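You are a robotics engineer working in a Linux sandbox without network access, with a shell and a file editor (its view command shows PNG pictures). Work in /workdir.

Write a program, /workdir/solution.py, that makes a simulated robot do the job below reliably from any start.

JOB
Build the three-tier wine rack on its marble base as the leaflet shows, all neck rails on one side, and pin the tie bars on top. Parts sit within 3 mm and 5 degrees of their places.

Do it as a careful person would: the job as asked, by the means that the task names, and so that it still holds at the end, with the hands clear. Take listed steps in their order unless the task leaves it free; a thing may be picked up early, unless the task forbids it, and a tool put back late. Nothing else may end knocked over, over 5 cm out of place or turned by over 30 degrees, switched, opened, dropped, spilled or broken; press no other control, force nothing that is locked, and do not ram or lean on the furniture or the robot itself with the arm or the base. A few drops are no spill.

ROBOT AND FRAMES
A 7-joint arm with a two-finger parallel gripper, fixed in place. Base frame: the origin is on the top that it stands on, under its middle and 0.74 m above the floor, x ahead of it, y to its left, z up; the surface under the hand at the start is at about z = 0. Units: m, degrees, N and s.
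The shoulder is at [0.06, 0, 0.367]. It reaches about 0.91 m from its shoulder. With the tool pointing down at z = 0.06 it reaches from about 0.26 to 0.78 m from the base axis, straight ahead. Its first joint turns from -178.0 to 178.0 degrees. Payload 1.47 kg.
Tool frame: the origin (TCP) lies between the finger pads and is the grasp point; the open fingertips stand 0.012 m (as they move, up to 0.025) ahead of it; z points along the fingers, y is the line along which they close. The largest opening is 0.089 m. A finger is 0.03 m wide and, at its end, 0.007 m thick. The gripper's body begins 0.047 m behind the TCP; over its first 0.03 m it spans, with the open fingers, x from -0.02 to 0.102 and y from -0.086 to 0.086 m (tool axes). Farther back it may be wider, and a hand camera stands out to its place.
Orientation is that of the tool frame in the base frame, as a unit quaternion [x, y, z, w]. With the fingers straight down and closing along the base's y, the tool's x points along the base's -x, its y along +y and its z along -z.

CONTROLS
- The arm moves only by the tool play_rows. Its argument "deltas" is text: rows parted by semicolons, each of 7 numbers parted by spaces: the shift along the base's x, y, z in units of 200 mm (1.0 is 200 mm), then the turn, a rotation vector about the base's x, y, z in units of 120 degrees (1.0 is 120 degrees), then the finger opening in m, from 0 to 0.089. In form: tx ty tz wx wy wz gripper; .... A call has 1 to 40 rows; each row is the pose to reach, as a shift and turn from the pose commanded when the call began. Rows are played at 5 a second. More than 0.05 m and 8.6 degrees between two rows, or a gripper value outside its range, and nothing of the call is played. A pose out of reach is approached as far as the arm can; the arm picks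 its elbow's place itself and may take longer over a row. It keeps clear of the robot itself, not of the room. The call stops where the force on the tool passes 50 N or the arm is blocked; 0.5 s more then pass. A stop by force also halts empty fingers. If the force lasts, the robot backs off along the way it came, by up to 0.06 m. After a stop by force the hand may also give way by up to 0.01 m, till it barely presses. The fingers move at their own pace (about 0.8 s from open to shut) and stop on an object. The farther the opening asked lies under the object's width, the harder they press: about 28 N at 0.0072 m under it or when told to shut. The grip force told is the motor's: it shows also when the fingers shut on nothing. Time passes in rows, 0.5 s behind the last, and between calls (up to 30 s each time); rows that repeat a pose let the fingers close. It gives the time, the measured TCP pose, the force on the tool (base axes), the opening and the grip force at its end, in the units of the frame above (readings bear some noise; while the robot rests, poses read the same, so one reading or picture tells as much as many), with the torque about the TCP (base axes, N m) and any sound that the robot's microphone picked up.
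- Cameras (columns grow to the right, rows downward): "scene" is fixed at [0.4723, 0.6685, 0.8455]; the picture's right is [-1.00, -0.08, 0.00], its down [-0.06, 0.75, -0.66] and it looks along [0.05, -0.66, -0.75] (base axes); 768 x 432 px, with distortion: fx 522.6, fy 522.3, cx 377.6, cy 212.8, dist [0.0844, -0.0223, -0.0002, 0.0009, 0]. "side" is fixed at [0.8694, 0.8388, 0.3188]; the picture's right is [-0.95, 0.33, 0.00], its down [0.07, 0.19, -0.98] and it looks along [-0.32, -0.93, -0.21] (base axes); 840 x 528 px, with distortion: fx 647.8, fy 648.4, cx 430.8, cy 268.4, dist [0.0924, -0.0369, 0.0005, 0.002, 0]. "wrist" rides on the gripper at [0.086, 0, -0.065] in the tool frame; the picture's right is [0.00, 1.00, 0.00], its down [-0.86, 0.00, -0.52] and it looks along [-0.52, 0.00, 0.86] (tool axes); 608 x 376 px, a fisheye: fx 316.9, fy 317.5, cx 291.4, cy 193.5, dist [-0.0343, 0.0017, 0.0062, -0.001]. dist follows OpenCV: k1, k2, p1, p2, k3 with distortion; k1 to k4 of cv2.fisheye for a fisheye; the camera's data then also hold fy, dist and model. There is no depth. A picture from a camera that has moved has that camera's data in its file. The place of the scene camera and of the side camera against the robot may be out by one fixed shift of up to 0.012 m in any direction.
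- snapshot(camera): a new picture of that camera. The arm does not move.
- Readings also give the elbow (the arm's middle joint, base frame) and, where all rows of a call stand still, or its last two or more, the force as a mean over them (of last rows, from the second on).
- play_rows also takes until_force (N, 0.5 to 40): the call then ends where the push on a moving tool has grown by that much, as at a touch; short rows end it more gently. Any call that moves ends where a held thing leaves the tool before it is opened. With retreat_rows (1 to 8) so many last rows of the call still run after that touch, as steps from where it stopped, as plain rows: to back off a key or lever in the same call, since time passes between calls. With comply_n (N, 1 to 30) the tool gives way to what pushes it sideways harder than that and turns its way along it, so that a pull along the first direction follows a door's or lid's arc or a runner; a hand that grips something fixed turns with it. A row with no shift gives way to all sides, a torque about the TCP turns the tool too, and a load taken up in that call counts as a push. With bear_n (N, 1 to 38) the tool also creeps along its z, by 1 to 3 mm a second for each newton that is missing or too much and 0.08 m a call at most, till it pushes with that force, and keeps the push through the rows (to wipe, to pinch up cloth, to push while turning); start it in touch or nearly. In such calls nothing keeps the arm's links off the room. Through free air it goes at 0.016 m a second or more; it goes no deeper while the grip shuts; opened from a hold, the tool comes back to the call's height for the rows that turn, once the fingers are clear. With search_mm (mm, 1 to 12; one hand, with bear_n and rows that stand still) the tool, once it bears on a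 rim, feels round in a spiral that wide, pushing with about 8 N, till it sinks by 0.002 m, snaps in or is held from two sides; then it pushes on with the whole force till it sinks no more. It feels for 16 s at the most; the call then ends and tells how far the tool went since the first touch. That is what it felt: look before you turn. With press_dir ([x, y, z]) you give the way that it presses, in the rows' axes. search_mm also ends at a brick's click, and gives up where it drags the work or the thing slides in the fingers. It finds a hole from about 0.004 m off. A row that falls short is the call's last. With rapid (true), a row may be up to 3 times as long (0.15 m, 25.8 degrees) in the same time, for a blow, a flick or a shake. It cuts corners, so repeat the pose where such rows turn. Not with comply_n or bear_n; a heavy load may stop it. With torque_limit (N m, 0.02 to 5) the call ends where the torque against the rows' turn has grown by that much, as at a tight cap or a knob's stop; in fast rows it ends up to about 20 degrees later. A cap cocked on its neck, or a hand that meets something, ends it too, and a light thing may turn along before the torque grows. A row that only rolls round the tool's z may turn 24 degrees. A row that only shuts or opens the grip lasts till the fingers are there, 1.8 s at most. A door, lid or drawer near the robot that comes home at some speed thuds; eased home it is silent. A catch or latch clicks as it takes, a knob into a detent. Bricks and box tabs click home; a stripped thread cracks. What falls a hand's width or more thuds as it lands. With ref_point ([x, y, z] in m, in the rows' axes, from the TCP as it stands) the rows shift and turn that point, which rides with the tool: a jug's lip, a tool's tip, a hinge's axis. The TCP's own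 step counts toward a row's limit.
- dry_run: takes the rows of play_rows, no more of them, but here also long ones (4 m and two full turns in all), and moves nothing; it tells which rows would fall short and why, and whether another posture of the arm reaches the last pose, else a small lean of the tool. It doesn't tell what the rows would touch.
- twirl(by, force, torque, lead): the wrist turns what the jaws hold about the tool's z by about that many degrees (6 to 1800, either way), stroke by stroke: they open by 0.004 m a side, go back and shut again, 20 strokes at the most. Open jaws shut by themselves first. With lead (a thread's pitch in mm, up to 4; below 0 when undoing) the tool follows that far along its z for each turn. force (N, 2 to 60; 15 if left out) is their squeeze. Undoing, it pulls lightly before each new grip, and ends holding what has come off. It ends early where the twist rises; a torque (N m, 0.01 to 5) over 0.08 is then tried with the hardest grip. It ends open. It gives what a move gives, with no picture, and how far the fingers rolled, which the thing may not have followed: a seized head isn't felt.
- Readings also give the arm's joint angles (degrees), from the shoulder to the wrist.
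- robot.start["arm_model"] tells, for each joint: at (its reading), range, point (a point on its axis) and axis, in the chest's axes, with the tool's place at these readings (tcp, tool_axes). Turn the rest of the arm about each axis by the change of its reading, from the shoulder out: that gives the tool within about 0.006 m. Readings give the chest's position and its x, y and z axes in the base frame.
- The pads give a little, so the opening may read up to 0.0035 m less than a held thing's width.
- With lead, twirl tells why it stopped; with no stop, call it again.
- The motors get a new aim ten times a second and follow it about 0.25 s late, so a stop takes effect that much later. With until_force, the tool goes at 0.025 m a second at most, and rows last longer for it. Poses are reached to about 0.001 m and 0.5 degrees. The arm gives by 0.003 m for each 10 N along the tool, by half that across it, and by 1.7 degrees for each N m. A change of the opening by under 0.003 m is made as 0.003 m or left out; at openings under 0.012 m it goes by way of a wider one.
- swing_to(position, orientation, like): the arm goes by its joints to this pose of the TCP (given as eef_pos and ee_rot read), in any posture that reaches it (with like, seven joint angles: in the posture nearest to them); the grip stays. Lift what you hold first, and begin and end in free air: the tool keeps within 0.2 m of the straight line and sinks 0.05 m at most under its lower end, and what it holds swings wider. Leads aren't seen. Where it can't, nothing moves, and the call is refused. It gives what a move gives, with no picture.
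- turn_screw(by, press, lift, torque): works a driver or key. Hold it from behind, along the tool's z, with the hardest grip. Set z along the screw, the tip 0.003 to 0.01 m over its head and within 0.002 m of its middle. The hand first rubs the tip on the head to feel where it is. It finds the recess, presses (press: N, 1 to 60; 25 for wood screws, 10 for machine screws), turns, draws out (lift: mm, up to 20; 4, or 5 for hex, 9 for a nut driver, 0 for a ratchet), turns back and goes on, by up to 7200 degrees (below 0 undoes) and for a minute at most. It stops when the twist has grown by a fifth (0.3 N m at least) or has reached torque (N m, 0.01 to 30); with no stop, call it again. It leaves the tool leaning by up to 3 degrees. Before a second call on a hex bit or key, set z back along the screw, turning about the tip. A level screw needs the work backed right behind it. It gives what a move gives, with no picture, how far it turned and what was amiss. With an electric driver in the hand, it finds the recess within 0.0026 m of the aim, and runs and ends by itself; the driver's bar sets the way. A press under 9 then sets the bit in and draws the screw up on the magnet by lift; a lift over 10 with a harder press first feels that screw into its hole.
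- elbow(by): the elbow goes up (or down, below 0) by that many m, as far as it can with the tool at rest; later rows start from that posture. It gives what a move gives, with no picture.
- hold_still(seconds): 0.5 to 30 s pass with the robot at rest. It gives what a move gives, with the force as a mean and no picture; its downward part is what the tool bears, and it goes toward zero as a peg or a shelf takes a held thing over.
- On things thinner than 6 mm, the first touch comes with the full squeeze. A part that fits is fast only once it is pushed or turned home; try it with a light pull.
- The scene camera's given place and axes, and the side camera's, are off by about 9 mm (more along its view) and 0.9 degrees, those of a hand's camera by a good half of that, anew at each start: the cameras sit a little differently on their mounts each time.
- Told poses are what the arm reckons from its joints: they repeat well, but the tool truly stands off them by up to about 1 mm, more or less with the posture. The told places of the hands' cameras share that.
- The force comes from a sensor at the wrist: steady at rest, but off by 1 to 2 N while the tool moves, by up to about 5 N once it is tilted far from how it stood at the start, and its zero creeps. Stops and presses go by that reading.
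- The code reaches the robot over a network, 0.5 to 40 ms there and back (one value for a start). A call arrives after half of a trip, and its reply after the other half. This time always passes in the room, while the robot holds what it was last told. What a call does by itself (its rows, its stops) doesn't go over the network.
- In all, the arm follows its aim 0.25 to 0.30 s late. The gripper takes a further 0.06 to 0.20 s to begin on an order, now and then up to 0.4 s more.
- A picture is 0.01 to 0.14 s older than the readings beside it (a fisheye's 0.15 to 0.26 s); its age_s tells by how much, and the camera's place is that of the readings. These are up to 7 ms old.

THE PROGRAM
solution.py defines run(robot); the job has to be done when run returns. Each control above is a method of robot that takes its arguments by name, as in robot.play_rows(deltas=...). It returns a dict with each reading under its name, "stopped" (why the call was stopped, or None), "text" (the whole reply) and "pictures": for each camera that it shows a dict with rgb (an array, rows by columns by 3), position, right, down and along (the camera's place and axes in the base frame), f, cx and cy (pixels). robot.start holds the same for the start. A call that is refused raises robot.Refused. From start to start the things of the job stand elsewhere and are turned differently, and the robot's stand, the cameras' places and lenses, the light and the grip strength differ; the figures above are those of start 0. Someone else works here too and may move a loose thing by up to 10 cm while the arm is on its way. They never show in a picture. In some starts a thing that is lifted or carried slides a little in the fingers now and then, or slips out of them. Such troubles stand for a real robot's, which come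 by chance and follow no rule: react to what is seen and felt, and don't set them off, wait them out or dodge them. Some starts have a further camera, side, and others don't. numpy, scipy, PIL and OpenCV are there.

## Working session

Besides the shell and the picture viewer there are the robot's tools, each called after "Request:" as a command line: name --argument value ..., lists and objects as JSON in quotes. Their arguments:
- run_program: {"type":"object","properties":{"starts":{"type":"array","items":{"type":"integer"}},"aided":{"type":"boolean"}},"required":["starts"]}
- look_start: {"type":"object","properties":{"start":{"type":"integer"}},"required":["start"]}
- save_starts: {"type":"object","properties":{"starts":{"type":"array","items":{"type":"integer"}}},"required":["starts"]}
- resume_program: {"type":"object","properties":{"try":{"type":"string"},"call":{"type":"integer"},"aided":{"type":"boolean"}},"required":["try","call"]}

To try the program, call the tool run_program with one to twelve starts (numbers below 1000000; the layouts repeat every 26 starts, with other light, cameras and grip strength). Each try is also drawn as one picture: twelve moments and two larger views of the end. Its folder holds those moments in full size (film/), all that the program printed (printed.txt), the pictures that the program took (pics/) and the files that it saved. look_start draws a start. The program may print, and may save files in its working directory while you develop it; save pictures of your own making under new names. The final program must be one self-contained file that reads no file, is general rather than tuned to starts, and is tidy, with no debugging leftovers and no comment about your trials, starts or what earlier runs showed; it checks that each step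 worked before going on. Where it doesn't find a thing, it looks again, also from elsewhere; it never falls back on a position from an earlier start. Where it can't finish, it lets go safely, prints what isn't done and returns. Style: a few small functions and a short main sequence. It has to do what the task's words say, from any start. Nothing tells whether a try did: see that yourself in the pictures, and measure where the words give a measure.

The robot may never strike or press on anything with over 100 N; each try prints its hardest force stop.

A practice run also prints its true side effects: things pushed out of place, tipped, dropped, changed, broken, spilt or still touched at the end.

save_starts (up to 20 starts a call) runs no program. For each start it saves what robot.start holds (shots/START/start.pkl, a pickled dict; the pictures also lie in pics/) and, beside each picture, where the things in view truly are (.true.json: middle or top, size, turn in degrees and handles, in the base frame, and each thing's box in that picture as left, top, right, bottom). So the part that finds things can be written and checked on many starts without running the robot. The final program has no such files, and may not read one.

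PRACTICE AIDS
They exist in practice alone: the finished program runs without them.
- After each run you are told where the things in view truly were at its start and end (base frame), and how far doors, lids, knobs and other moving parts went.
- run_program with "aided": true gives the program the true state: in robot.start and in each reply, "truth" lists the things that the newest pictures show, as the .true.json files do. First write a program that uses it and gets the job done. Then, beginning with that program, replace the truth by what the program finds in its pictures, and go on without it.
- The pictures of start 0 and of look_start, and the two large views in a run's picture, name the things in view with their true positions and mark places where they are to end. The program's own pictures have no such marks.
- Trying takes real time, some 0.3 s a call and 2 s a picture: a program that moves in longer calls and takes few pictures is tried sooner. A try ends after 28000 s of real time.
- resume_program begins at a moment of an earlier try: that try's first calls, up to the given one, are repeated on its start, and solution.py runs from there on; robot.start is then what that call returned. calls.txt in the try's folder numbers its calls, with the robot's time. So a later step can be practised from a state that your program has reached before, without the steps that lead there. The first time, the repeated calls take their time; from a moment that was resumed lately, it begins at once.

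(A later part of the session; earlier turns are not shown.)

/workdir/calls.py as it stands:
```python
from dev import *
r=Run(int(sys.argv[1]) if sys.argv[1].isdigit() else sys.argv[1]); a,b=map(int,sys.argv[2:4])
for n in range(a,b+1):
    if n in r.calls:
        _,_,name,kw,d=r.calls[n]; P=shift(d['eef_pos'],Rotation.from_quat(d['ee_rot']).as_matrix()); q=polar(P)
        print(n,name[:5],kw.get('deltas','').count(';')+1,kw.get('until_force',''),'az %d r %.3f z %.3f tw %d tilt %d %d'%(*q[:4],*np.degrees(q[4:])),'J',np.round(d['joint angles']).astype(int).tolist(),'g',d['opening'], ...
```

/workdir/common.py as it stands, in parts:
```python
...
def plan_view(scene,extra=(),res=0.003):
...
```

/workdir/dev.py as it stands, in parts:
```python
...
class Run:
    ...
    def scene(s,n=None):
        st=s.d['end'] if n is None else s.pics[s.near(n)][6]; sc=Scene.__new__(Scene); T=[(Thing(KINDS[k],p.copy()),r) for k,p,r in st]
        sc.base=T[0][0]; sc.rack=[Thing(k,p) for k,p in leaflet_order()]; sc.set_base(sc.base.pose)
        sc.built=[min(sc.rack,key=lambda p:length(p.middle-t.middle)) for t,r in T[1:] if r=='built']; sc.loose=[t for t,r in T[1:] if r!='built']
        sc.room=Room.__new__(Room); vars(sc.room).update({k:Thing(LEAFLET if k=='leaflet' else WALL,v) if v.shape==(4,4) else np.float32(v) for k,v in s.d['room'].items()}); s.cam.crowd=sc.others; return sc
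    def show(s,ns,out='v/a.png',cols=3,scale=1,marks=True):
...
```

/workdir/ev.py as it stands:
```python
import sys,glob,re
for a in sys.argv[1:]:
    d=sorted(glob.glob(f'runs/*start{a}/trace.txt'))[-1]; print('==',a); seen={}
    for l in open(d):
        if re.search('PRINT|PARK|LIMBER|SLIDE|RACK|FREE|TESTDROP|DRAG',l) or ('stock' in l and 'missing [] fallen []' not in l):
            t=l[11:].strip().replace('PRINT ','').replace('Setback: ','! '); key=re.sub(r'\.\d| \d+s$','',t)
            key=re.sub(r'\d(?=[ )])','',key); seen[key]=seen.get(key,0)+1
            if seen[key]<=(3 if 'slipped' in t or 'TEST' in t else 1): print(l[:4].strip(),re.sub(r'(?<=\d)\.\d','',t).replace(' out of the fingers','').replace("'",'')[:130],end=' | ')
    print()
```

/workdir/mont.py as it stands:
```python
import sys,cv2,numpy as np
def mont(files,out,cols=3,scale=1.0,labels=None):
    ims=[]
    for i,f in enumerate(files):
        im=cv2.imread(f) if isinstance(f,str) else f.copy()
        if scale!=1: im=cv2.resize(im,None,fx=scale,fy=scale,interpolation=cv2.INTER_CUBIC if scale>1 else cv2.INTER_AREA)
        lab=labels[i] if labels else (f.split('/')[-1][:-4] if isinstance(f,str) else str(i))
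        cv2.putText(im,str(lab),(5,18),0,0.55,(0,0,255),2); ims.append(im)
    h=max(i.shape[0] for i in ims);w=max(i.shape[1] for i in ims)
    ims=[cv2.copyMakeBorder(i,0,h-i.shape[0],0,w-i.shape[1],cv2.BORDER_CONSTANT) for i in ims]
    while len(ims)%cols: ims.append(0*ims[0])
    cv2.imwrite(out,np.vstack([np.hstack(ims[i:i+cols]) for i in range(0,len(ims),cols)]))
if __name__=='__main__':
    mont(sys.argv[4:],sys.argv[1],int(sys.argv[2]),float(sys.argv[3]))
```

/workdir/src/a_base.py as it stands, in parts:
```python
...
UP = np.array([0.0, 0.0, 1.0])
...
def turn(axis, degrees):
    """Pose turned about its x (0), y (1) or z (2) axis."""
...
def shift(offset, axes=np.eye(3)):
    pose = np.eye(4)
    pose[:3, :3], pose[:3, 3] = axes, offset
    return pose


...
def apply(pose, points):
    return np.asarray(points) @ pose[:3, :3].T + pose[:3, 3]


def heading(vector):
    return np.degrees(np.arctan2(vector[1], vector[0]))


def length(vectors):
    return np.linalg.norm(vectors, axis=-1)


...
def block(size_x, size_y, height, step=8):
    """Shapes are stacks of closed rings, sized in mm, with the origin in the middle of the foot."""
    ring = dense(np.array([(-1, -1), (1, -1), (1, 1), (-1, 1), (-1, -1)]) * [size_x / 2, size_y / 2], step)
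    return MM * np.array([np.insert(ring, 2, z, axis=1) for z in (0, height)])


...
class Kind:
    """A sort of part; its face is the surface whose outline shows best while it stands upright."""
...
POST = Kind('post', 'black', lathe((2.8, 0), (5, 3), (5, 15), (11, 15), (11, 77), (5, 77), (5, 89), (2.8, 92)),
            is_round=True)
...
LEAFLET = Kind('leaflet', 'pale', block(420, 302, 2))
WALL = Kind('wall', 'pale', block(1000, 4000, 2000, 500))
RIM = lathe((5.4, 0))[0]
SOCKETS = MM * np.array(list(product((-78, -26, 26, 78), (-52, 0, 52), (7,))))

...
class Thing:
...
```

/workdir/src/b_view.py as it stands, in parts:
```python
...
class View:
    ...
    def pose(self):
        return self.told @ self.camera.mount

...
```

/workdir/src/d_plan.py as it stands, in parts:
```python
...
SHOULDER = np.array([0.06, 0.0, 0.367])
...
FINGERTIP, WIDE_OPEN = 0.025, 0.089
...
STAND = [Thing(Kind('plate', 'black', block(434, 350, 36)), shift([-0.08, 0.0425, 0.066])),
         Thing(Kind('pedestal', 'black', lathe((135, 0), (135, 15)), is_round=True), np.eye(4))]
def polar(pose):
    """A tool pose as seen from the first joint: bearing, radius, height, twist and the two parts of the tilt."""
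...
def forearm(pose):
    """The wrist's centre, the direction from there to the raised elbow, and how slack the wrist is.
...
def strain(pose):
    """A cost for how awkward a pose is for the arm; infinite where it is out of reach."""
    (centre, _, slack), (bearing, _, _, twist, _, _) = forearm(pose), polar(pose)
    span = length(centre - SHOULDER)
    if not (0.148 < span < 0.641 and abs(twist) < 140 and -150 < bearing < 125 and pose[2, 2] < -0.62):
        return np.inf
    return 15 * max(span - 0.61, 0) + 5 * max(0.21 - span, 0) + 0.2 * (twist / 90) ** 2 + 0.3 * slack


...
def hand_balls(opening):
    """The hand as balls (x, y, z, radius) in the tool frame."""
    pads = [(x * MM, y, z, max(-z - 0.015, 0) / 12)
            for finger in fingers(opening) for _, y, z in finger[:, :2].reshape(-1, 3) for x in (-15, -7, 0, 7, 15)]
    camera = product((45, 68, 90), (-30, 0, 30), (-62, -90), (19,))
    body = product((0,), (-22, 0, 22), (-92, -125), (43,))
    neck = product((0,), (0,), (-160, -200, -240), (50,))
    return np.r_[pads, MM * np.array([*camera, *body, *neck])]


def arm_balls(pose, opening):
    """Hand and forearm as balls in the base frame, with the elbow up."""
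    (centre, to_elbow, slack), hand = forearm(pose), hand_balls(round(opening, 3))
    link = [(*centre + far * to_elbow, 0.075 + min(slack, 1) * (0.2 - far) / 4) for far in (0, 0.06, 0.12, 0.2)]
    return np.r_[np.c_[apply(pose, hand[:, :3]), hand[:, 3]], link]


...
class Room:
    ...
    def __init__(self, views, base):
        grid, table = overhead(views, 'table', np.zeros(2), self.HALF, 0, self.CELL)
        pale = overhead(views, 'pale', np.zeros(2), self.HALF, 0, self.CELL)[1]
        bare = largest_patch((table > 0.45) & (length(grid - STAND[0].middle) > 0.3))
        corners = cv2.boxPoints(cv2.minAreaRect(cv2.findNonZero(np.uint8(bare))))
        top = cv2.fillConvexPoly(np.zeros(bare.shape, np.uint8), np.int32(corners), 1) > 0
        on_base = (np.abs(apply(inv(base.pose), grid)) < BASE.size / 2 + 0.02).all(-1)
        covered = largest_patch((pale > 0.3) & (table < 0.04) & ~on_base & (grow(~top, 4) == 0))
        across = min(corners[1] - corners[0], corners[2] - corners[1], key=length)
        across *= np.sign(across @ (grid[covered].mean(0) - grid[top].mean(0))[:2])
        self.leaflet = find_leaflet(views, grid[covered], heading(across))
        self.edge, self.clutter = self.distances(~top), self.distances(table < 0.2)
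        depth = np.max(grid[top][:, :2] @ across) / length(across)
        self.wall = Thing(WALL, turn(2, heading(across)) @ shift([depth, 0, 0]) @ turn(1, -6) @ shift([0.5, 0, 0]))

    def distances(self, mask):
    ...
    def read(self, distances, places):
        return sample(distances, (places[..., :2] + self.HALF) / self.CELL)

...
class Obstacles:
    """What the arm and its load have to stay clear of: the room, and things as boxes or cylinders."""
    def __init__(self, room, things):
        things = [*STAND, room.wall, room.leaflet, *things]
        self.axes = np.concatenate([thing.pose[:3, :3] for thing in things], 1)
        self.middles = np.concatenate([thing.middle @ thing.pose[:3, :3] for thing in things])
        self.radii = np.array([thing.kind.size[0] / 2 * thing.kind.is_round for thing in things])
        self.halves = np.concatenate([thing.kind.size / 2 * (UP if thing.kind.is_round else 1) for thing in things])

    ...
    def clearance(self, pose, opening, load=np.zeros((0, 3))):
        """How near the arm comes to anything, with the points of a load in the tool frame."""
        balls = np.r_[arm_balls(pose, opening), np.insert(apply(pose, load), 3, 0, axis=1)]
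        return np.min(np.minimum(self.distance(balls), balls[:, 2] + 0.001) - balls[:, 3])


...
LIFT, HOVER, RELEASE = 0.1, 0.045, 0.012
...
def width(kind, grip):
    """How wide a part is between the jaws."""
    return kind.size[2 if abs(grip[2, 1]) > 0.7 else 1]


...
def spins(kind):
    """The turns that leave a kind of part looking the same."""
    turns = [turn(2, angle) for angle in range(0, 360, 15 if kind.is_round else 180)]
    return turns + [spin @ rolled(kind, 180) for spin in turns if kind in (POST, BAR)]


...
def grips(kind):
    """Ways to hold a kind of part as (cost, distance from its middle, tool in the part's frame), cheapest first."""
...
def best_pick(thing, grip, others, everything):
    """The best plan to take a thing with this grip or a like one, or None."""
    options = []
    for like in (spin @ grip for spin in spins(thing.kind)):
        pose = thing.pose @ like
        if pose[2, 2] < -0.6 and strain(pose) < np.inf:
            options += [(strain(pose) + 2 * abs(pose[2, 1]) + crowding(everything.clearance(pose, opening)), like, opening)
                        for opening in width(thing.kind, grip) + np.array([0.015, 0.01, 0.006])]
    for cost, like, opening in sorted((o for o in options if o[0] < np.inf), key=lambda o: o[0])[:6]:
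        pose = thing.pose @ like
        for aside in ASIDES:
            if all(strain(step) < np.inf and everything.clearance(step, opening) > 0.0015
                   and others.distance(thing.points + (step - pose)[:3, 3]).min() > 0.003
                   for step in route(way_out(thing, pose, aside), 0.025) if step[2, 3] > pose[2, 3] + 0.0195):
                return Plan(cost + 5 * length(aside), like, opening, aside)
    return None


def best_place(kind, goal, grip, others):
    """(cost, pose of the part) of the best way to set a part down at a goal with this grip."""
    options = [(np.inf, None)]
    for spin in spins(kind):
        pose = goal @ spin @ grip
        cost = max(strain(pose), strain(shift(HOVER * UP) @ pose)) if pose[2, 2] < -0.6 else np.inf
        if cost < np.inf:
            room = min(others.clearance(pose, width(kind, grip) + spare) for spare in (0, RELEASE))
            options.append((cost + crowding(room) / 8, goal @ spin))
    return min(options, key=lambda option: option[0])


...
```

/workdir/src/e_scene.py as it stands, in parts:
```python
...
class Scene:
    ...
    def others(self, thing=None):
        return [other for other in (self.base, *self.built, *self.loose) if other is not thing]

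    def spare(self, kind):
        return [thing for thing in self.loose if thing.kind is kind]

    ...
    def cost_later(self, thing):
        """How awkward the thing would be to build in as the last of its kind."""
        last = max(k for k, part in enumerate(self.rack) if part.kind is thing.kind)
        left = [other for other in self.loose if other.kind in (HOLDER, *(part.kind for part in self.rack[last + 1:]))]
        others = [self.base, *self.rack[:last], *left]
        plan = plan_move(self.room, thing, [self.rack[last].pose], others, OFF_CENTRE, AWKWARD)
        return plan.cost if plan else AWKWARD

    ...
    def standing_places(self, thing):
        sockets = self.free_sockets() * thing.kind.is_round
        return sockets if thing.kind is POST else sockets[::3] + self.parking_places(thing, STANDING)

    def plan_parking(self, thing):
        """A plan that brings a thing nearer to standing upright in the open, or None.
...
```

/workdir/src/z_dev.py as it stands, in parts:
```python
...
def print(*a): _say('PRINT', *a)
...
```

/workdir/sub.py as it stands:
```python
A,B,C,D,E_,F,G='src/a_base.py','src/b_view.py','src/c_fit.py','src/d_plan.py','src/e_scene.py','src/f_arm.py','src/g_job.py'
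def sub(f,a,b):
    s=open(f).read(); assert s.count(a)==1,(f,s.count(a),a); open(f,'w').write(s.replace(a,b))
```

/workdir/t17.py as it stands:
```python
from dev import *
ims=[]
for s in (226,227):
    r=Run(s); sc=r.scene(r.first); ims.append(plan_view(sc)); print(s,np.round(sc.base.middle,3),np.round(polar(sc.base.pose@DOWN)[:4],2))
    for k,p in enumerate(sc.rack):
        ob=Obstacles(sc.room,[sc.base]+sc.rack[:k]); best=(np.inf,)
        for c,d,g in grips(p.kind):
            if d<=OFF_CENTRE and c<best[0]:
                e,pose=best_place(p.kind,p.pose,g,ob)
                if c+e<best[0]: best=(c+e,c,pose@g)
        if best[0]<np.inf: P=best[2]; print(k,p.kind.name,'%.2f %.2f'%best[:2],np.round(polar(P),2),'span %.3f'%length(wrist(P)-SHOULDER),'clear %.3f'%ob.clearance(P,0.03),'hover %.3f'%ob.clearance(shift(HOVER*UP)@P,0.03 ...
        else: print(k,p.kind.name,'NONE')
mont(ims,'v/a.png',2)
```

View /workdir/v/a.png

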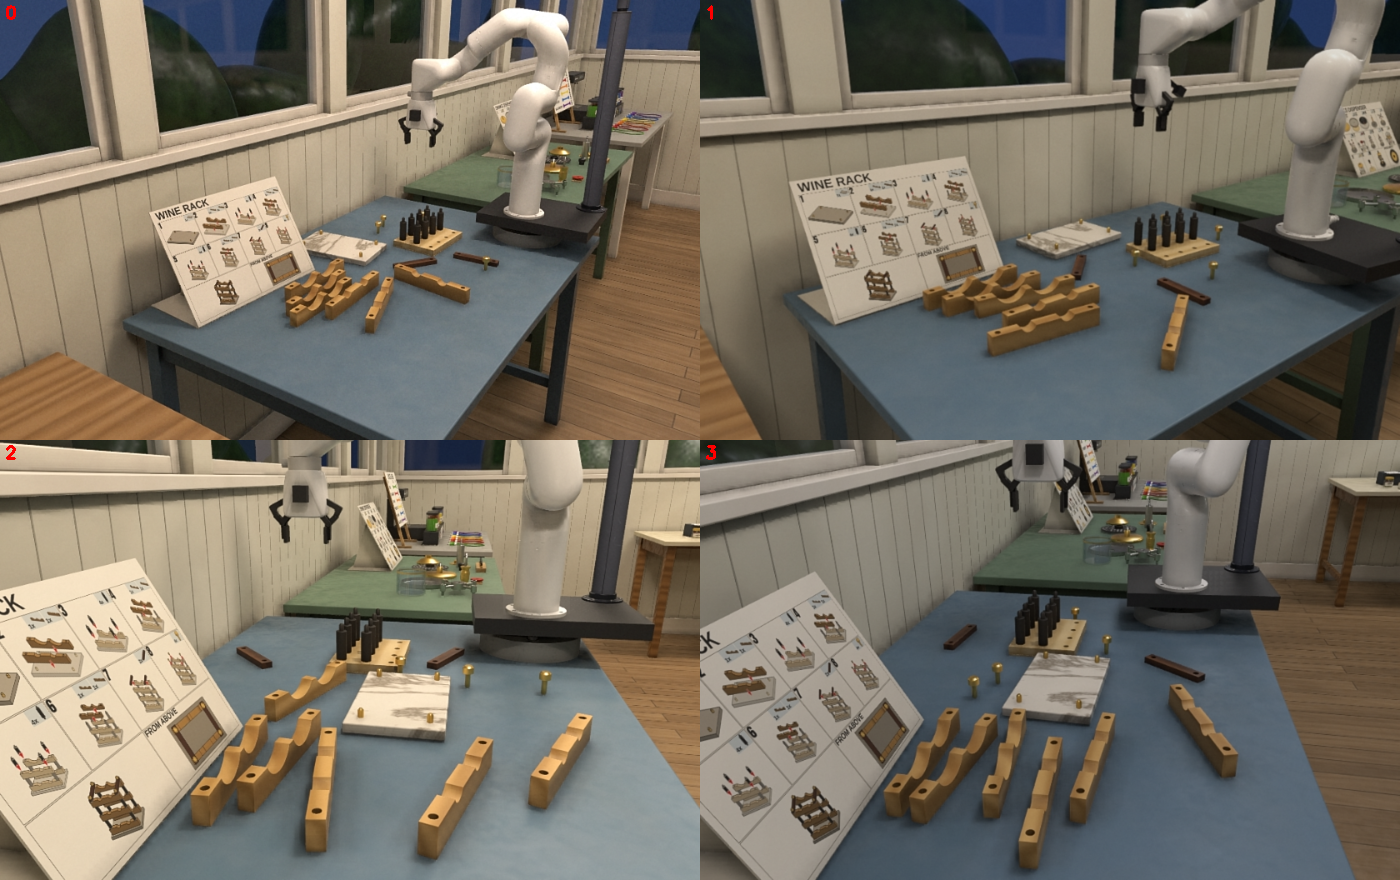

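```bash
cd /workdir && cp -r src src_v2 && cat > e.py <<'E'
from sub import *
sub(A,"""WALL = Kind('wall', 'pale', block(1000, 4000, 2000, 500))
""","""WALL = Kind('wall', 'pale', block(1000, 4000, 2000, 500))
SILL = Kind('window sill', 'pale', block(1054, 4000, 45, 500))
""")
sub(D,"""        self.wall = Thing(WALL, turn(2, heading(across)) @ shift([depth, 0, 0]) @ turn(1, -6) @ shift([0.5, 0, 0]))
""","""        self.wall = Thing(WALL, turn(2, heading(across)) @ shift([depth + 0.01 + WALL.size[0] / 2, 0, 0]))
        self.sill = Thing(SILL, shift(0.347 * UP) @ self.wall.pose)
""")
sub(D,"[*STAND, room.wall, room.leaflet, *things]","[*STAND, room.wall, room.sill, room.leaflet, *things]")
sub(D,"(-22, 0, 22), (-92, -125)","(-18, 0, 18), (-92, -125)")
sub(D,"""        pose = goal @ spin @ grip
        cost = max(strain(pose), strain(shift(HOVER * UP) @ pose)) if pose[2, 2] < -0.6 else np.inf
        if cost < np.inf:
            room = min(others.clearance(pose, width(kind, grip) + spare) for spare in (0, RELEASE))
""","""        poses = [shift(height * UP) @ goal @ spin @ grip for height in (0, HOVER)]
        cost = max(map(strain, poses))
        if cost < np.inf:
            room = min(others.clearance(pose, width(kind, grip) + spare) for pose in poses for spare in (0, RELEASE))
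""")
sub(D,"""    (centre, _, slack), (bearing, _, _, twist, _, _) = forearm(pose), polar(pose)
    span = length(centre - SHOULDER)
    if not (0.148 < span < 0.641 and abs(twist) < 140 and -150 < bearing < 125 and pose[2, 2] < -0.62):
""","""    if pose[2, 2] > -0.62:
        return np.inf
    (centre, _, slack), (bearing, _, _, twist, _, _) = forearm(pose), polar(pose)
    span = length(centre - SHOULDER)
    if not (0.148 < span < 0.641 and abs(twist) < 140 and -150 < bearing < 125):
""")
sub(D,"if pose[2, 2] < -0.6 and strain(pose) < np.inf:","if strain(pose) < np.inf:")
s=open('dev.py').read()
s=s.replace("vars(sc.room).update({k:Thing(LEAFLET if k=='leaflet' else WALL,v) if v.shape==(4,4) else np.float32(v) for k,v in s.d['room'].items()}); s.cam.crowd=sc.others; return sc",
"""vars(sc.room).update({k:Thing(dict(leaflet=LEAFLET,wall=WALL,sill=SILL)[k],v) if v.shape==(4,4) else np.float32(v) for k,v in s.d['room'].items()}); s.cam.crowd=sc.others
        if not hasattr(sc.room,'sill'): sc.room.wall.pose=sc.room.wall.pose@shift([-0.5,0,0])@turn(1,6)@shift([0.51,0,0]); sc.room.sill=Thing(SILL,shift(0.347*UP)@sc.room.wall.pose)
        return sc""")
open('dev.py','w').write(s)
E
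python3 e.py; python3 t17.py | awk '{print}' | sed -e 's/\[.*\]//' | awk '$NF<0.02 || /NONE/'; python3 ev.py 225; grep -n "PARK\|pick post\|slipped\|TESTDROP" runs/013_start225/trace.txt | cut -c1-170 | head -50
```

```text
2 post 0.17 0.14  span 0.588 clear 0.016 hover 0.016
3 post 0.29 0.29  span 0.600 clear 0.013 hover 0.013
8 post 0.20 0.14  span 0.595 clear 0.011 hover 0.009
9 post 0.43 0.29  span 0.610 clear 0.011 hover 0.007
14 tie bar 0.53 0.44  span 0.591 clear 0.012 hover 0.012
1 belly rail 0.25 0.14  span 0.570 clear 0.010 hover 0.018
3 post 0.23 0.14  span 0.532 clear 0.009 hover 0.009
5 post 0.24 0.14  span 0.614 clear 0.017 hover 0.017
7 belly rail 0.25 0.14  span 0.568 clear 0.017 hover 0.010
9 post 0.55 0.29  span 0.541 clear 0.008 hover 0.005
11 post 0.34 0.29  span 0.589 clear 0.020 hover 0.013
13 belly rail 0.40 0.14  span 0.583 clear 0.006 hover 0.004
14 tie bar 0.27 0.14  span 0.505 clear 0.003 hover 0.003
15 tie bar 0.17 0.14  span 0.590 clear 0.019 hover 0.019
17 pin 0.83 0.33  span 0.564 clear 0.003 hover 0.014
== 225
59 SLIDE (-2 0 4) 1 deg | 77 PARK belly rail (847 -259 20) | 96 PARK tie bar (624 -100 7) | 117 TESTDROP post | 119 ! the post slipped. | 126 stock 3 views; missing [post] fallen [(post, (301 -327 33))] 1s | 142 stock 10 views; missing [post] fallen [(post, (301 -327 33))] 4s | 142 PARK post (301 -327 33) | 150 ! the post slipped. | 157 stock 3 views; missing [] fallen [(post, (334 -303 33))] 1s | 157 PARK post (334 -303 33) | 181 TESTDROP post | 183 ! the post slipped. | 190 stock 3 views; missing [post] fallen [] 1s | 204 stock 10 views; missing [post] fallen [(post, (315 -343 33))] 4s | 204 PARK post (315 -343 33) | 204 PARK post (282 -308 53) | 218 PARK post (340 -354 52) | 225 TESTDROP post | 234 stock 3 views; missing [post] fallen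 [(post, (315 -343 33)), (post, (323 -466 11))] 1s | 250 stock 10 views; missing [] fallen [(post, (315 -343 33)), (post, (323 -466 11)), (post, (339 -398 23))] 5s | 250 PARK post (339 -398 23) | 264 PARK post (323 -466 11) | 264 PARK post (287 -360 53) | 311 PARK belly rail (351 -503 20) | 339 PARK post (59 -479 11) | 353 PARK post (60 -481 11) | 585 PARK post (59 -480 12) | 599 PARK post (60 -479 12) | 646 stock 3 views; missing [] fallen [(post, (56 -490 11))] 1s | 646 PARK post (56 -490 11) | 873 SLIDE (0 0 2) 0 deg | 906 ! there is no post that can be taken. | 930 stock 10 views; missing [] fallen [(post, (60 -480 11))] 4s | 1101 stock 3 views; missing [] fallen [(post, (59 -502 11))] 1s | 1101 PARK post (59 -502 11) | 1116 stock 2 views; missing [] fallen [(post, (60 -507 11))] 1s | 1116 PARK post (60 -507 11) | 1232 stock 3 views; missing [] fallen [(post, (62 -483 11))] 1s | 1420 stock 3 views; missing [] fallen [(post, (58 -489 11))] 1s | 1455 Not done, because the post slipped. Still to be fitted: post, neck rail, belly rail, tie bar, tie bar, pin, pin, pin, pin. | 
34:  77  150.1  PARK belly rail (847.9 -259.9 20.0)
41:  96  194.9  PARK tie bar (624.3 -100.3 7.0)
49: 110  232.4  pick post (334.5 -303.0 53.0) up 1.00 cost 0.16 pitch 0 tip (-0.0 -0.0 49.0) open 0.037 aside (0.0 0.0) az -47 r 0.41 z 0.08 tw 8
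51: 117  253.8  TESTDROP post
53: 119  256.8 PRINT Setback: the post slipped out of the fingers.
56: 142  294.6  PARK post (301.1 -327.0 33.0)
57: 142  294.6  pick post (301.1 -327.0 33.0) up 0.00 cost 3.48 pitch 135 tip (-1.1 0.0 24.9) open 0.037 aside (0.0 0.0) az -48 r 0.41 z 0.05 tw -102
60: 150  325.2 PRINT Setback: the post slipped out of the fingers.
62: 157  338.5  PARK post (334.8 -303.7 33.0)
63: 157  338.5  pick post (334.8 -303.7 33.0) up 0.00 cost 2.70 pitch 45 tip (1.4 0.4 64.6) open 0.037 aside (0.0 0.0) az -43 r 0.42 z 0.05 tw -102
71: 174  389.2  pick post (335.1 -303.0 53.8) up 1.00 cost 0.15 pitch 0 tip (0.0 0.0 49.0) open 0.037 aside (0.0 0.0) az -47 r 0.41 z 0.08 tw 9
73: 181  411.0  TESTDROP post
75: 183  413.4 PRINT Setback: the post slipped out of the fingers.
78: 204  449.6  PARK post (315.9 -343.9 33.1)
79: 204  449.6  PARK post (282.8 -308.6 53.0)
80: 204  449.6  pick post (282.8 -308.6 53.0) up 1.00 cost 0.36 pitch 0 tip (-0.0 -0.0 49.0) open 0.037 aside (0.0 0.0) az -54 r 0.38 z 0.08 tw 15
87: 218  494.3  PARK post (315.9 -343.9 33.1)
88: 218  494.3  PARK post (340.2 -354.6 52.8)
89: 218  494.3  pick post (340.2 -354.6 52.8) up 1.00 cost 0.30 pitch 10 tip (-2.1 2.1 49.3) open 0.037 aside (0.0 0.0) az -51 r 0.45 z 0.08 tw 12
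91: 225  517.2  TESTDROP post
92: 227  520.2 PRINT Setback: the post slipped out of the fingers.
95: 250  558.0  PARK post (315.9 -343.4 33.1)
96: 250  558.0  PARK post (339.3 -398.3 23.1)
97: 250  558.0  pick post (339.3 -398.3 23.1) up -0.43 cost 3.97 pitch 135 tip (3.4 -0.9 60.5) open 0.032 aside (0.0 0.0) az -54 r 0.49 z 0.04 tw -18
104: 264  607.8  PARK post (315.9 -343.4 33.1)
105: 264  607.8  PARK post (323.7 -466.9 11.0)
106: 264  607.8  PARK post (287.7 -360.2 53.0)
107: 264  607.8  pick post (287.7 -360.2 53.0) up 1.00 cost 0.31 pitch 0 tip (-0.0 -0.0 49.0) open 0.037 aside (0.0 0.0) az -57 r 0.43 z 0.08 tw 18
114: 278  646.8  PARK post (315.9 -343.4 33.1)
115: 278  646.8  PARK post (323.7 -466.9 11.0)
116: 278  646.8  PARK post (282.4 -309.2 52.9)
117: 278  646.8  pick post (282.4 -309.2 52.9) up 1.00 cost 0.30 pitch 10 tip (-2.1 2.1 49.3) open 0.037 aside (0.0 0.0) az -54 r 0.38 z 0.08 tw 15
124: 292  685.2  PARK post (315.9 -343.4 33.1)
125: 292  685.2  pick post (315.9 -343.4 33.1) up 0.01 cost 3.79 pitch 45 tip (-1.1 -0.0 67.1) open 0.037 aside (0.0 0.0) az -48 r 0.41 z 0.05 tw -57
132: 311  730.7  PARK post (323.7 -466.9 11.0)
133: 311  730.7  PARK belly rail (351.6 -503.5 20.1)
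140: 325  769.2  PARK post (323.7 -466.9 11.0)
141: 325  769.2  pick post (323.7 -466.9 11.0) up 0.00 cost 1.79 pitch 85 tip (5.0 -0.0 65.6) open 0.037 aside (0.0 0.0) az -59 r 0.55 z 0.03 tw 31
147: 339  804.5  PARK post (59.9 -479.8 11.2)
148: 339  804.5  pick post (59.9 -479.8 11.2) up -0.00 cost 1.76 pitch 85 tip (5.0 -0.0 56.6) open 0.037 aside (0.0 0.0) az -90 r 0.49 z 0.03 tw 0
154: 353  838.3  PARK post (60.8 -481.5 11.4)
155: 353  838.3  pick post (60.8 -481.5 11.4) up 0.01 cost 1.66 pitch 85 tip (5.0 -0.0 65.6) open 0.037 aside (0.0 0.0) az -89 r 0.50 z 0.03 tw 0
161: 367  871.8  PARK post (60.0 -480.2 11.3)
162: 367  871.8  pick post (60.0 -480.2 11.3) up -0.00 cost 1.74 pitch 85 tip (5.0 -0.0 56.6) open 0.037 aside (0.0 0.0) az -89 r 0.49 z 0.03 tw 0
168: 381  904.4  PARK post (60.1 -480.3 11.2)
169: 381  904.4  pick post (60.1 -480.3 11.2) up 0.00 cost 1.73 pitch 85 tip (5.0 -0.0 65.6) open 0.037 aside (0.0 0.0) az -89 r 0.50 z 0.03 tw 0
175: 395  938.1  PARK post (60.6 -480.3 11.3)
176: 395  938.1  pick post (60.6 -480.3 11.3) up 0.00 cost 1.70 pitch 85 tip (5.0 -0.0 65.6) open 0.037 aside (0.0 0.0) az -89 r 0.50 z 0.03 tw 0
182: 409  970.9  PARK post (60.2 -480.0 11.4)
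183: 409  970.9  pick post (60.2 -480.0 11.4) up 0.00 cost 1.68 pitch 85 tip (5.0 -0.0 65.6) open 0.037 aside (0.0 0.0) az -89 r 0.50 z 0.03 tw 0
```

```bash
cd /workdir && sed -n 56,61p runs/013_start225/trace.txt | cut -c1-200; python3 calls.py 225 143 151;  grep -n "slipped" -B3 runs/013_start225/trace.txt | cut -c1-200 | sed -n 21,36p; cat > t18.py <<'E'
from dev import *
r=Run(225); sc=r.scene(352); t=[x for x in sc.spare(POST) if not x.upright][0]; print(np.round(t.pose,2))
cv2.imwrite('v/a.png',plan_view(sc))
print([round(sc.cost_later(Thing(POST,p)),2) for p in sc.standing_places(t)])
ar,ev=Obstacles(sc.room,sc.others(t)),Obstacles(sc.room,sc.others())
for c,d,g in grips(POST):
    if abs(abs(g[2,2])-0.707)<0.01:
        p=best_pick(t,g,ar,ev); print(np.round(g[0,2],2),np.round(g[2,2],2),np.round(apply(g,UP*FINGERTIP)*1000),p and round(p.cost,2),[round(best_place(POST,s,g,ar)[0],1) for s in sc.standing_places(t)]) if p else None
E
python3 t18.py | sed 's/np.float64//g' | head -30
```

```text
 142  294.6  PARK post (301.1 -327.0 33.0)
 142  294.6  pick post (301.1 -327.0 33.0) up 0.00 cost 3.48 pitch 135 tip (-1.1 0.0 24.9) open 0.037 aside (0.0 0.0) az -48 r 0.41 z 0.05 tw -102
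 146  315.8    fit post  (-0.3 0.1 -0.3) [-0.1  0.   0.1] m 0.88>0.89
 150  325.2    play_rows  stopped in row 8: the held thi   (335.2 -308.3 151.5) F [0.6, -0.2, 0.6] T [0.07, 0.06, -0.01] g 0.0 
 150  325.2 PRINT Setback: the post slipped out of the fingers.
 157  338.5  stock 3 views; missing [] fallen [('post', '(334.8 -303.7 33.0)')] 1s
143 play_ 22  az -31 r 0.446 z 0.229 tw -70 tilt -30 -6 J [-46, 6, 28, 131, -44, 53, 113] g 0.0888  
144 play_ 13  az -48 r 0.413 z 0.151 tw -102 tilt -43 9 J [-48, 26, 20, 121, -48, 73, 153] g 0.0888  
145 play_ 3  az -48 r 0.413 z 0.151 tw -102 tilt -43 9 J [-48, 26, 20, 121, -48, 73, 153] g 0.037  
147 play_ 22 6 az -48 r 0.413 z 0.052 tw -102 tilt -43 10 J [-46, 41, 16, 117, -54, 66, 162] g 0.037  
148 play_ 1 6 az -48 r 0.413 z 0.052 tw -102 tilt -43 9 J [-46, 41, 16, 117, -54, 66, 162] g 0.037  
149 play_ 3  az -48 r 0.413 z 0.052 tw -102 tilt -43 10 J [-46, 41, 16, 117, -54, 66, 162] g 0.0215  
150 play_ 9  az -48 r 0.413 z 0.151 tw -102 tilt -43 9 J [-48, 26, 20, 121, -48, 73, 153] g 0.0 stopped in row 8: the held thing left th 
151 play_ 9  az -60 r 0.392 z 0.240 tw -103 tilt -9 2 J [-68, -6, 12, 138, -11, 51, 115] g 0.0  
300- 627 1383.9  pick post (59.9 -480.8 13.5) up 0.00 cost 1.58 pitch 65 tip (1.8 -0.0 56.2) open 0.037 aside (0.0 0.0) az -90 r 0.50 z 0.03 tw 0
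301- 630 1389.3    fit post  (0.4 0.3 -0.2) [ 0.  -0.   0.1] m 0.81>0.85
302- 634 1398.1    play_rows  stopped in row 5: the held thi   (59.7 -501.4 100.5) F [0.4, -0.2, -1.1] T [0.11, 0.05, -0.02] g 0.0 
303: 634 1398.1 PRINT Setback: the post slipped out of the fingers.
--
516-1085 2401.6  pick post (59.7 -480.5 12.7) up 0.00 cost 1.65 pitch 85 tip (5.0 -0.0 65.6) open 0.037 aside (0.0 0.0) az -90 r 0.50 z 0.03 tw 0
517-1088 2412.0    fit post  (-0.1 0.1 0.0) [ 0.  -0.   0.1] m 0.94>0.94
518-1092 2420.8    play_rows  stopped in row 5: the held thi   (59.6 -502.1 98.9) F [0.4, 0.7, -0.8] T [-0.08, 0.06, 0.0] g 0.0 
519:1092 2420.8 PRINT Setback: the post slipped out of the fingers.
--
522-1101 2437.7  pick post (59.4 -502.6 11.0) up 0.00 cost 1.76 pitch 85 tip (5.0 -0.0 65.6) open 0.037 aside (0.0 0.0) az -90 r 0.52 z 0.03 tw 0
523-1104 2453.2    fit post  (0.2 0.2 -0.0) [ 0. -0.  0.] m 0.94>0.93
524-1108 2462.5    play_rows  stopped in row 6: the held thi   (59.6 -524.1 104.2) F [0.8, 0.8, -0.5] T [-0.09, 0.12, 0.01] g 0.0 
525:1108 2462.5 PRINT Setback: the post slipped out of the fingers.
--
577-1214 2710.2  pick post (60.7 -480.5 12.6) up 0.00 cost 1.65 pitch 85 tip (5.0 -0.0 65.6) open 0.037 aside (0.0 0.0) az -89 r 0.50 z 0.03 tw 0
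[[ 0.    1.   -0.    0.06]
 [ 0.   -0.   -1.   -0.43]
 [-1.    0.   -0.    0.06]
 [ 0.    0.    0.    1.  ]]
[(0.29), (0.2), (0.25), (0.14), (0.16), (0.22)]
-0.71 -0.71 [-12.  -0.  45.] 1.36 [(0.2), (0.8), (0.1), inf, (0.1), (0.0)]
-0.71 -0.71 [-12.  -0.  54.] 1.9 [(0.1), (0.7), (0.1), inf, (0.1), (0.0)]
-0.71 -0.71 [-6. -0. 51.] 1.52 [(0.1), (0.7), (0.1), inf, (0.1), (0.0)]
-0.71 -0.71 [-6. -0. 60.] 1.7 [(0.1), (0.4), (0.1), inf, (0.1), (0.0)]
-0.71 -0.71 [-4. -0. 53.] 1.56 [(0.1), (0.7), (0.1), inf, (0.1), (0.0)]
-0.71 -0.71 [-4. -0. 62.] 1.7 [(0.1), (0.7), (0.1), inf, (0.0), (0.0)]
-0.71 -0.71 [-1. -0. 56.] 1.56 [(0.1), (0.7), (0.1), inf, (0.1), (0.0)]
-0.71 -0.71 [-1. -0. 65.] 1.7 [(0.1), (0.7), (0.1), inf, (0.0), (0.0)]
-0.71 -0.71 [ 1.  0. 58.] 1.54 [(0.1), (0.7), (0.1), inf, (0.0), (0.0)]
-0.71 -0.71 [ 1.  0. 67.] 1.7 [(0.1), (0.1), (0.1), inf, (0.0), (0.0)]
-0.71 0.71 [-12.   0.  69.] 0.91 [inf, inf, inf, inf, inf, inf]
0.71 0.71 [12.  0. 69.] 1.14 [inf, inf, inf, inf, inf, inf]
0.71 0.71 [12.  0. 78.] 1.12 [inf, inf, inf, inf, inf, inf]
-0.71 0.71 [-6.  0. 63.] 0.2 [(0.3), (0.3), (0.3), inf, (0.3), (0.3)]
0.71 0.71 [ 6.  0. 63.] 1.15 [(1.7), inf, (0.8), inf, (0.2), (0.1)]
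-0.71 0.71 [-6.  0. 72.] 0.62 [inf, inf, inf, inf, inf, inf]
0.71 0.71 [ 6.  0. 72.] 1.12 [inf, inf, inf, inf, inf, inf]
-0.71 0.71 [-4.  0. 61.] 0.76 [(0.2), (0.2), (0.2), inf, (0.2), (0.2)]
0.71 0.71 [ 4.  0. 61.] 1.15 [(0.5), (0.9), (0.7), inf, (0.1), (0.0)]
-0.71 0.71 [-4.  0. 70.] 0.2 [inf, inf, inf, inf, inf, inf]
0.71 0.71 [ 4.  0. 70.] 1.13 [inf, inf, inf, inf, inf, inf]
-0.71 0.71 [-1.  0. 58.] 0.78 [(0.2), (0.2), (0.2), inf, (0.2), (0.2)]
0.71 0.71 [ 1.  0. 58.] 1.15 [(0.3), (0.8), (0.2), inf, (0.1), (0.0)]
-0.71 0.71 [-1.  0. 67.] 0.2 [inf, inf, inf, inf, inf, inf]
0.71 0.71 [ 1.  0. 67.] 1.13 [inf, inf, inf, inf, inf, inf]
```

View /workdir/v/a.png

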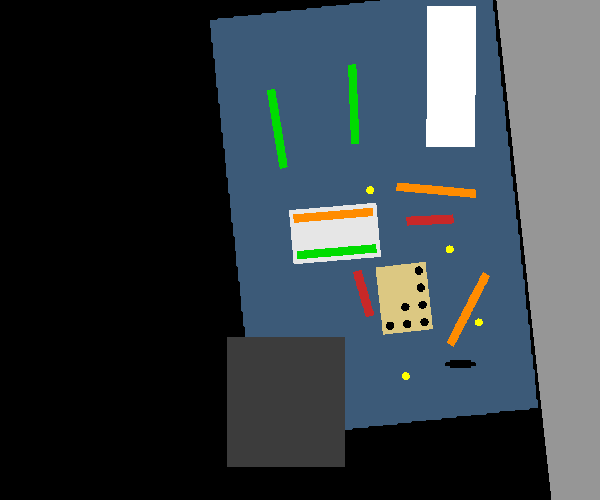

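```bash
cd /workdir && cat > t18.py <<'E'
from dev import *
r=Run(225); sc=r.scene(352); t=[x for x in sc.spare(POST) if not x.upright]; print([(np.round(x.middle,3),round(x.pose[2,2],2)) for x in sc.spare(POST)]); t=t[0]
p=sc.plan_parking(t); print(p.cost,np.round(p.goal,3),np.round(p.grip,2))
print(np.round(best_place(POST,p.goal,p.grip,Obstacles(sc.room,sc.others(t)))[1],3))
E
python3 t18.py | sed 's/np.float64//g' | head -30; diff <(sed -n '/def plan_parking/,/^# ---/p' runs/013_start225/solution.py) <(sed -n '/def plan_parking/,/^# ---/p' src/e_scene.py); sed -n 141,156p runs/013_start225/trace.txt | cut -c1-200
```

```text
[(array([ 0.185, -0.372,  0.053]), (1.0)), (array([ 0.179, -0.32 ,  0.053]), (1.0)), (array([ 0.237, -0.366,  0.053]), (1.0)), (array([ 0.231, -0.315,  0.053]), (1.0)), (array([ 0.174, -0.269,  0.053]), (1.0)), (array([ 0.289, -0.36 ,  0.054]), (1.0)), (array([ 0.059, -0.48 ,  0.056]), (-0.0)), (array([ 0.34 , -0.355,  0.053]), (-1.0))]
2.3315227935911325 [[ 0.994 -0.112  0.     0.225]
 [ 0.112  0.994  0.    -0.262]
 [ 0.     0.     1.     0.007]
 [ 0.     0.     0.     1.   ]] [[-0.71 -0.    0.71 -0.01]
 [-0.   -1.   -0.    0.  ]
 [ 0.71 -0.    0.71  0.03]
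 [ 0.    0.    0.    1.  ]]
[[-0.931 -0.365 -0.     0.225]
 [-0.365  0.931  0.    -0.262]
 [ 0.     0.    -1.     0.099]
 [ 0.     0.     0.     1.   ]]
20d19
< # ---------------------------------------------------------------- the arm
 325  769.2  pick post (323.7 -466.9 11.0) up 0.00 cost 1.79 pitch 85 tip (5.0 -0.0 65.6) open 0.037 aside (0.0 0.0) az -59 r 0.55 z 0.03 tw 31
 328  781.6    fit post  (-0.3 1.5 0.0) [-0.   0.  -0.2] m 0.09>0.90
 332  791.2  place
 334  794.5    fit post HELD (-0.2 0.1 -0.0) [ 0.   0.1 -0.1] m 0.80>0.85
 336  800.4    play_rows 15    (59.8 -501.9 31.0) F [0.6, 0.0, 3.8] T [0.13, 0.02, -0.02] g 0.0215 
 336  800.4    let go; on base (-341.9 421.9 11.2) gave (0.6 0.2 -2.1)
 339  804.5  PARK post (59.9 -479.8 11.2)
 339  804.5  pick post (59.9 -479.8 11.2) up -0.00 cost 1.76 pitch 85 tip (5.0 -0.0 56.6) open 0.037 aside (0.0 0.0) az -90 r 0.49 z 0.03 tw 0
 342  817.2    fit post  (0.7 0.1 -0.1) [0.  0.  0.1] m 0.89>0.93
 346  826.9  place
 348  828.5    fit post HELD (-0.7 -0.0 -0.1) [ 0.   0.2 -0.1] m 0.52>0.78
 350  834.4    play_rows 15    (60.8 -493.4 31.4) F [0.4, 0.2, 3.8] T [0.11, -0.01, -0.02] g 0.0215 
 350  834.4    let go; on base (-342.7 421.1 11.4) gave (1.0 -0.8 -2.6)
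 353  838.3  PARK post (60.8 -481.5 11.4)
 353  838.3  pick post (60.8 -481.5 11.4) up 0.01 cost 1.66 pitch 85 tip (5.0 -0.0 65.6) open 0.037 aside (0.0 0.0) az -89 r 0.50 z 0.03 tw 0
 356  850.7    fit post  (-0.2 -0.9 0.0) [-0.   0.  -0.2] m 0.47>0.92
```

```bash
cd /workdir && cat > t18.py <<'E'
from dev import *
r=Run(225); sc=r.scene(356); t=[x for x in sc.spare(POST) if not x.upright][0]; print(t.middle)
ar,ev=Obstacles(sc.room,sc.others(t)),Obstacles(sc.room,sc.others())
for c,d,g in grips(POST):
    if abs(abs(g[2,2])-0.707)<0.01:
        p=best_pick(t,g,ar,ev); 
        o=[(round(strain(t.pose@s@g),2),round(ev.clearance(t.pose@s@g,0.037),4),np.round(polar(t.pose@s@g)[3:],1).tolist()) for s in spins(POST) if (t.pose@s@g)[2,2]<-0.7]
        if 50<apply(g,UP*FINGERTIP)[2]*1000<64: print(np.round(g[0,2],2),np.round(g[2,2],2),np.round(apply(g,UP*FINGERTIP)*1000),p and round(p.cost,2),o,[round(best_place(POST,s,g,ar)[0],1) for s in sc.standing_places(t)])
E
python3 t18.py | sed 's/np.float64//g' | head -30
```

```text
[ 0.06076306 -0.4814892   0.01139213]
-0.71 -0.71 [-12.  -0.  54.] None [(inf, (-0.018), [179.6, 0.0, 0.8]), ((1.29), (-0.0247), [-0.2, -0.0, -0.8])] [(0.1), (0.7), (0.1), inf, (0.1), (0.0)]
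0.71 -0.71 [12. -0. 54.] None [((0.42), (-0.02), [-0.4, 0.0, 0.8]), (inf, (-0.0247), [179.8, -0.0, -0.8])] [(0.2), (0.2), (0.2), inf, (0.2), (0.2)]
-0.71 -0.71 [-6. -0. 51.] None [(inf, (-0.0147), [179.6, 0.0, 0.8]), ((1.28), (-0.0196), [-0.2, -0.0, -0.8])] [(0.1), (0.7), (0.1), inf, (0.1), (0.0)]
0.71 -0.71 [ 6. -0. 51.] None [((0.35), (-0.0147), [-0.4, 0.0, 0.8]), (inf, (-0.0196), [179.8, -0.0, -0.8])] [(0.2), (0.2), (0.2), inf, (0.2), (0.2)]
-0.71 -0.71 [-6. -0. 60.] None [(inf, (-0.0236), [179.6, 0.0, 0.8]), ((1.3), (-0.0279), [-0.2, -0.0, -0.8])] [(0.1), (0.4), (0.1), inf, (0.1), (0.0)]
0.71 -0.71 [ 6. -0. 60.] None [(inf, (-0.0236), [-0.4, 0.0, 0.8]), (inf, (-0.0279), [179.8, -0.0, -0.8])] [(0.2), (0.1), (0.2), inf, (0.2), (0.2)]
-0.71 -0.71 [-4. -0. 53.] None [(inf, (-0.0175), [179.6, 0.0, 0.8]), ((1.28), (-0.0211), [-0.2, -0.0, -0.8])] [(0.1), (0.7), (0.1), inf, (0.1), (0.0)]
0.71 -0.71 [ 4. -0. 53.] None [((0.39), (-0.0175), [-0.4, 0.0, 0.8]), (inf, (-0.0211), [179.8, -0.0, -0.8])] [(0.2), (0.2), (0.2), inf, (0.2), (0.2)]
-0.71 -0.71 [-4. -0. 62.] None [(inf, (-0.0264), [179.6, 0.0, 0.8]), ((1.3), (-0.0292), [-0.3, -0.0, -0.8])] [(0.1), (0.7), (0.1), inf, (0.0), (0.0)]
0.71 -0.71 [ 4. -0. 62.] None [(inf, (-0.0264), [-0.4, 0.0, 0.8]), (inf, (-0.0292), [179.7, -0.0, -0.8])] [(0.2), (0.1), (0.2), inf, (0.2), (0.2)]
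-0.71 -0.71 [-1. -0. 56.] None [(inf, (-0.0196), [179.6, 0.0, 0.8]), ((1.28), (-0.0222), [-0.2, -0.0, -0.8])] [(0.1), (0.7), (0.1), inf, (0.1), (0.0)]
0.71 -0.71 [ 1. -0. 56.] None [((0.41), (-0.0196), [-0.4, 0.0, 0.8]), (inf, (-0.0222), [179.8, -0.0, -0.8])] [(0.2), (0.1), (0.2), inf, (0.2), (0.2)]
-0.71 -0.71 [ 1.  0. 58.] None [(inf, (-0.022), [179.6, 0.0, 0.8]), ((1.29), (-0.0233), [-0.3, -0.0, -0.8])] [(0.1), (0.7), (0.1), inf, (0.0), (0.0)]
0.71 -0.71 [-1.  0. 58.] None [((0.44), (-0.022), [-0.4, 0.0, 0.8]), (inf, (-0.0233), [179.7, -0.0, -0.8])] [(0.2), (0.1), (0.2), inf, (0.2), (0.2)]
-0.71 0.71 [-6.  0. 63.] None [(inf, (-0.0159), [179.8, -0.0, -0.8]), ((0.03), (-0.0145), [-0.4, 0.0, 0.8])] [(0.3), (0.3), (0.3), inf, (0.3), (0.3)]
0.71 0.71 [ 6.  0. 63.] None [((1.22), (-0.0109), [-0.2, -0.0, -0.8]), (inf, (-0.0041), [179.6, 0.0, 0.8])] [(1.7), inf, (0.8), inf, (0.2), (0.1)]
-0.71 0.71 [-4.  0. 61.] None [(inf, (-0.0131), [179.8, -0.0, -0.8]), ((0.06), (-0.0117), [-0.4, 0.0, 0.8])] [(0.2), (0.2), (0.2), inf, (0.2), (0.2)]
0.71 0.71 [ 4.  0. 61.] None [((1.22), (-0.0094), [-0.2, -0.0, -0.8]), (inf, (-0.0013), [179.6, 0.0, 0.8])] [(0.5), (0.9), (0.7), inf, (0.1), (0.0)]
-0.71 0.71 [-1.  0. 58.] None [(inf, (-0.011), [179.8, -0.0, -0.8]), ((0.09), (-0.0095), [-0.4, 0.0, 0.8])] [(0.2), (0.2), (0.2), inf, (0.2), (0.2)]
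0.71 0.71 [ 1.  0. 58.] None [((1.23), (-0.0083), [-0.2, -0.0, -0.8]), (inf, (0.0008), [179.6, 0.0, 0.8])] [(0.3), (0.8), (0.2), inf, (0.1), (0.0)]
-0.71 0.71 [ 1. -0. 56.] None [(inf, (-0.0086), [179.8, -0.0, -0.8]), ((0.12), (-0.007), [-0.4, 0.0, 0.8])] [(0.2), (0.2), (0.2), inf, (0.2), (0.2)]
0.71 0.71 [-1. -0. 56.] None [((1.23), (-0.0068), [-0.2, -0.0, -0.8]), (inf, (-0.0002), [179.6, 0.0, 0.8])] [(0.3), (0.8), (0.2), inf, (0.1), (0.0)]
```

```bash
cd /workdir && cat >> common.py <<'E'
def why(sc,pose,opening,things=None):
    b=arm_balls(pose,opening); out=[(round(float((b[:,2]+0.001-b[:,3]).min()),4),'table',int((b[:,2]-b[:,3]).argmin()))]
    for t in [*STAND,sc.room.wall,sc.room.sill,sc.room.leaflet,*(things or sc.others())]:
        l=np.abs((b[:,:3]-t.middle)@t.pose[:3,:3]); h=t.kind.size/2
        d=np.hypot(np.maximum(length(l[:,:2])-h[0],0),np.maximum(l[:,2]-h[2],0)) if t.kind.is_round else length(np.maximum(l-h,0)); d=d-b[:,3]
        out.append((round(float(d.min()),4),t.kind.name,int(d.argmin())))
    return sorted(out)[:2]
E
cat > t18.py <<'E'
from dev import *
r=Run(225); sc=r.scene(356); t=[x for x in sc.spare(POST) if not x.upright][0]; print(t.middle)
for c,d,g in grips(POST):
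    if abs(abs(g[2,2])-0.707)<0.01 and 55<apply(g,UP*FINGERTIP)[2]*1000<59:
        print(np.round(apply(g,UP*FINGERTIP)*1000),[(round(strain(t.pose@s@g),2),why(sc,t.pose@s@g,0.037),np.round(polar(t.pose@s@g)[3:],1).tolist()) for s in spins(POST) if (t.pose@s@g)[2,2]<-0.7 and strain(t.pose@s@g)<9])
E
python3 t18.py | sed 's/np.float64//g' | head -30
```

```text
[ 0.06076306 -0.4814892   0.01139213]
[-1. -0. 56.] [((1.28), [(-0.0222, 'plate', 167), (-0.0023, 'post', 167)], [-0.2, -0.0, -0.8])]
[ 1. -0. 56.] [((0.41), [(-0.0196, 'wall', 166), (-0.0094, 'table', 152)], [-0.4, 0.0, 0.8])]
[ 1.  0. 58.] [((1.29), [(-0.0233, 'plate', 167), (-0.0005, 'post', 167)], [-0.3, -0.0, -0.8])]
[-1.  0. 58.] [((0.44), [(-0.022, 'wall', 166), (-0.0069, 'table', 152)], [-0.4, 0.0, 0.8])]
[-1.  0. 58.] [((0.09), [(-0.0095, 'table', 152), (0.0023, 'wall', 166)], [-0.4, 0.0, 0.8])]
[ 1.  0. 58.] [((1.23), [(-0.0083, 'post', 167), (-0.002, 'plate', 167)], [-0.2, -0.0, -0.8])]
[ 1. -0. 56.] [((0.12), [(-0.007, 'table', 152), (-0.0002, 'wall', 166)], [-0.4, 0.0, 0.8])]
[-1. -0. 56.] [((1.23), [(-0.0068, 'post', 167), (-0.0033, 'plate', 167)], [-0.2, -0.0, -0.8])]
```

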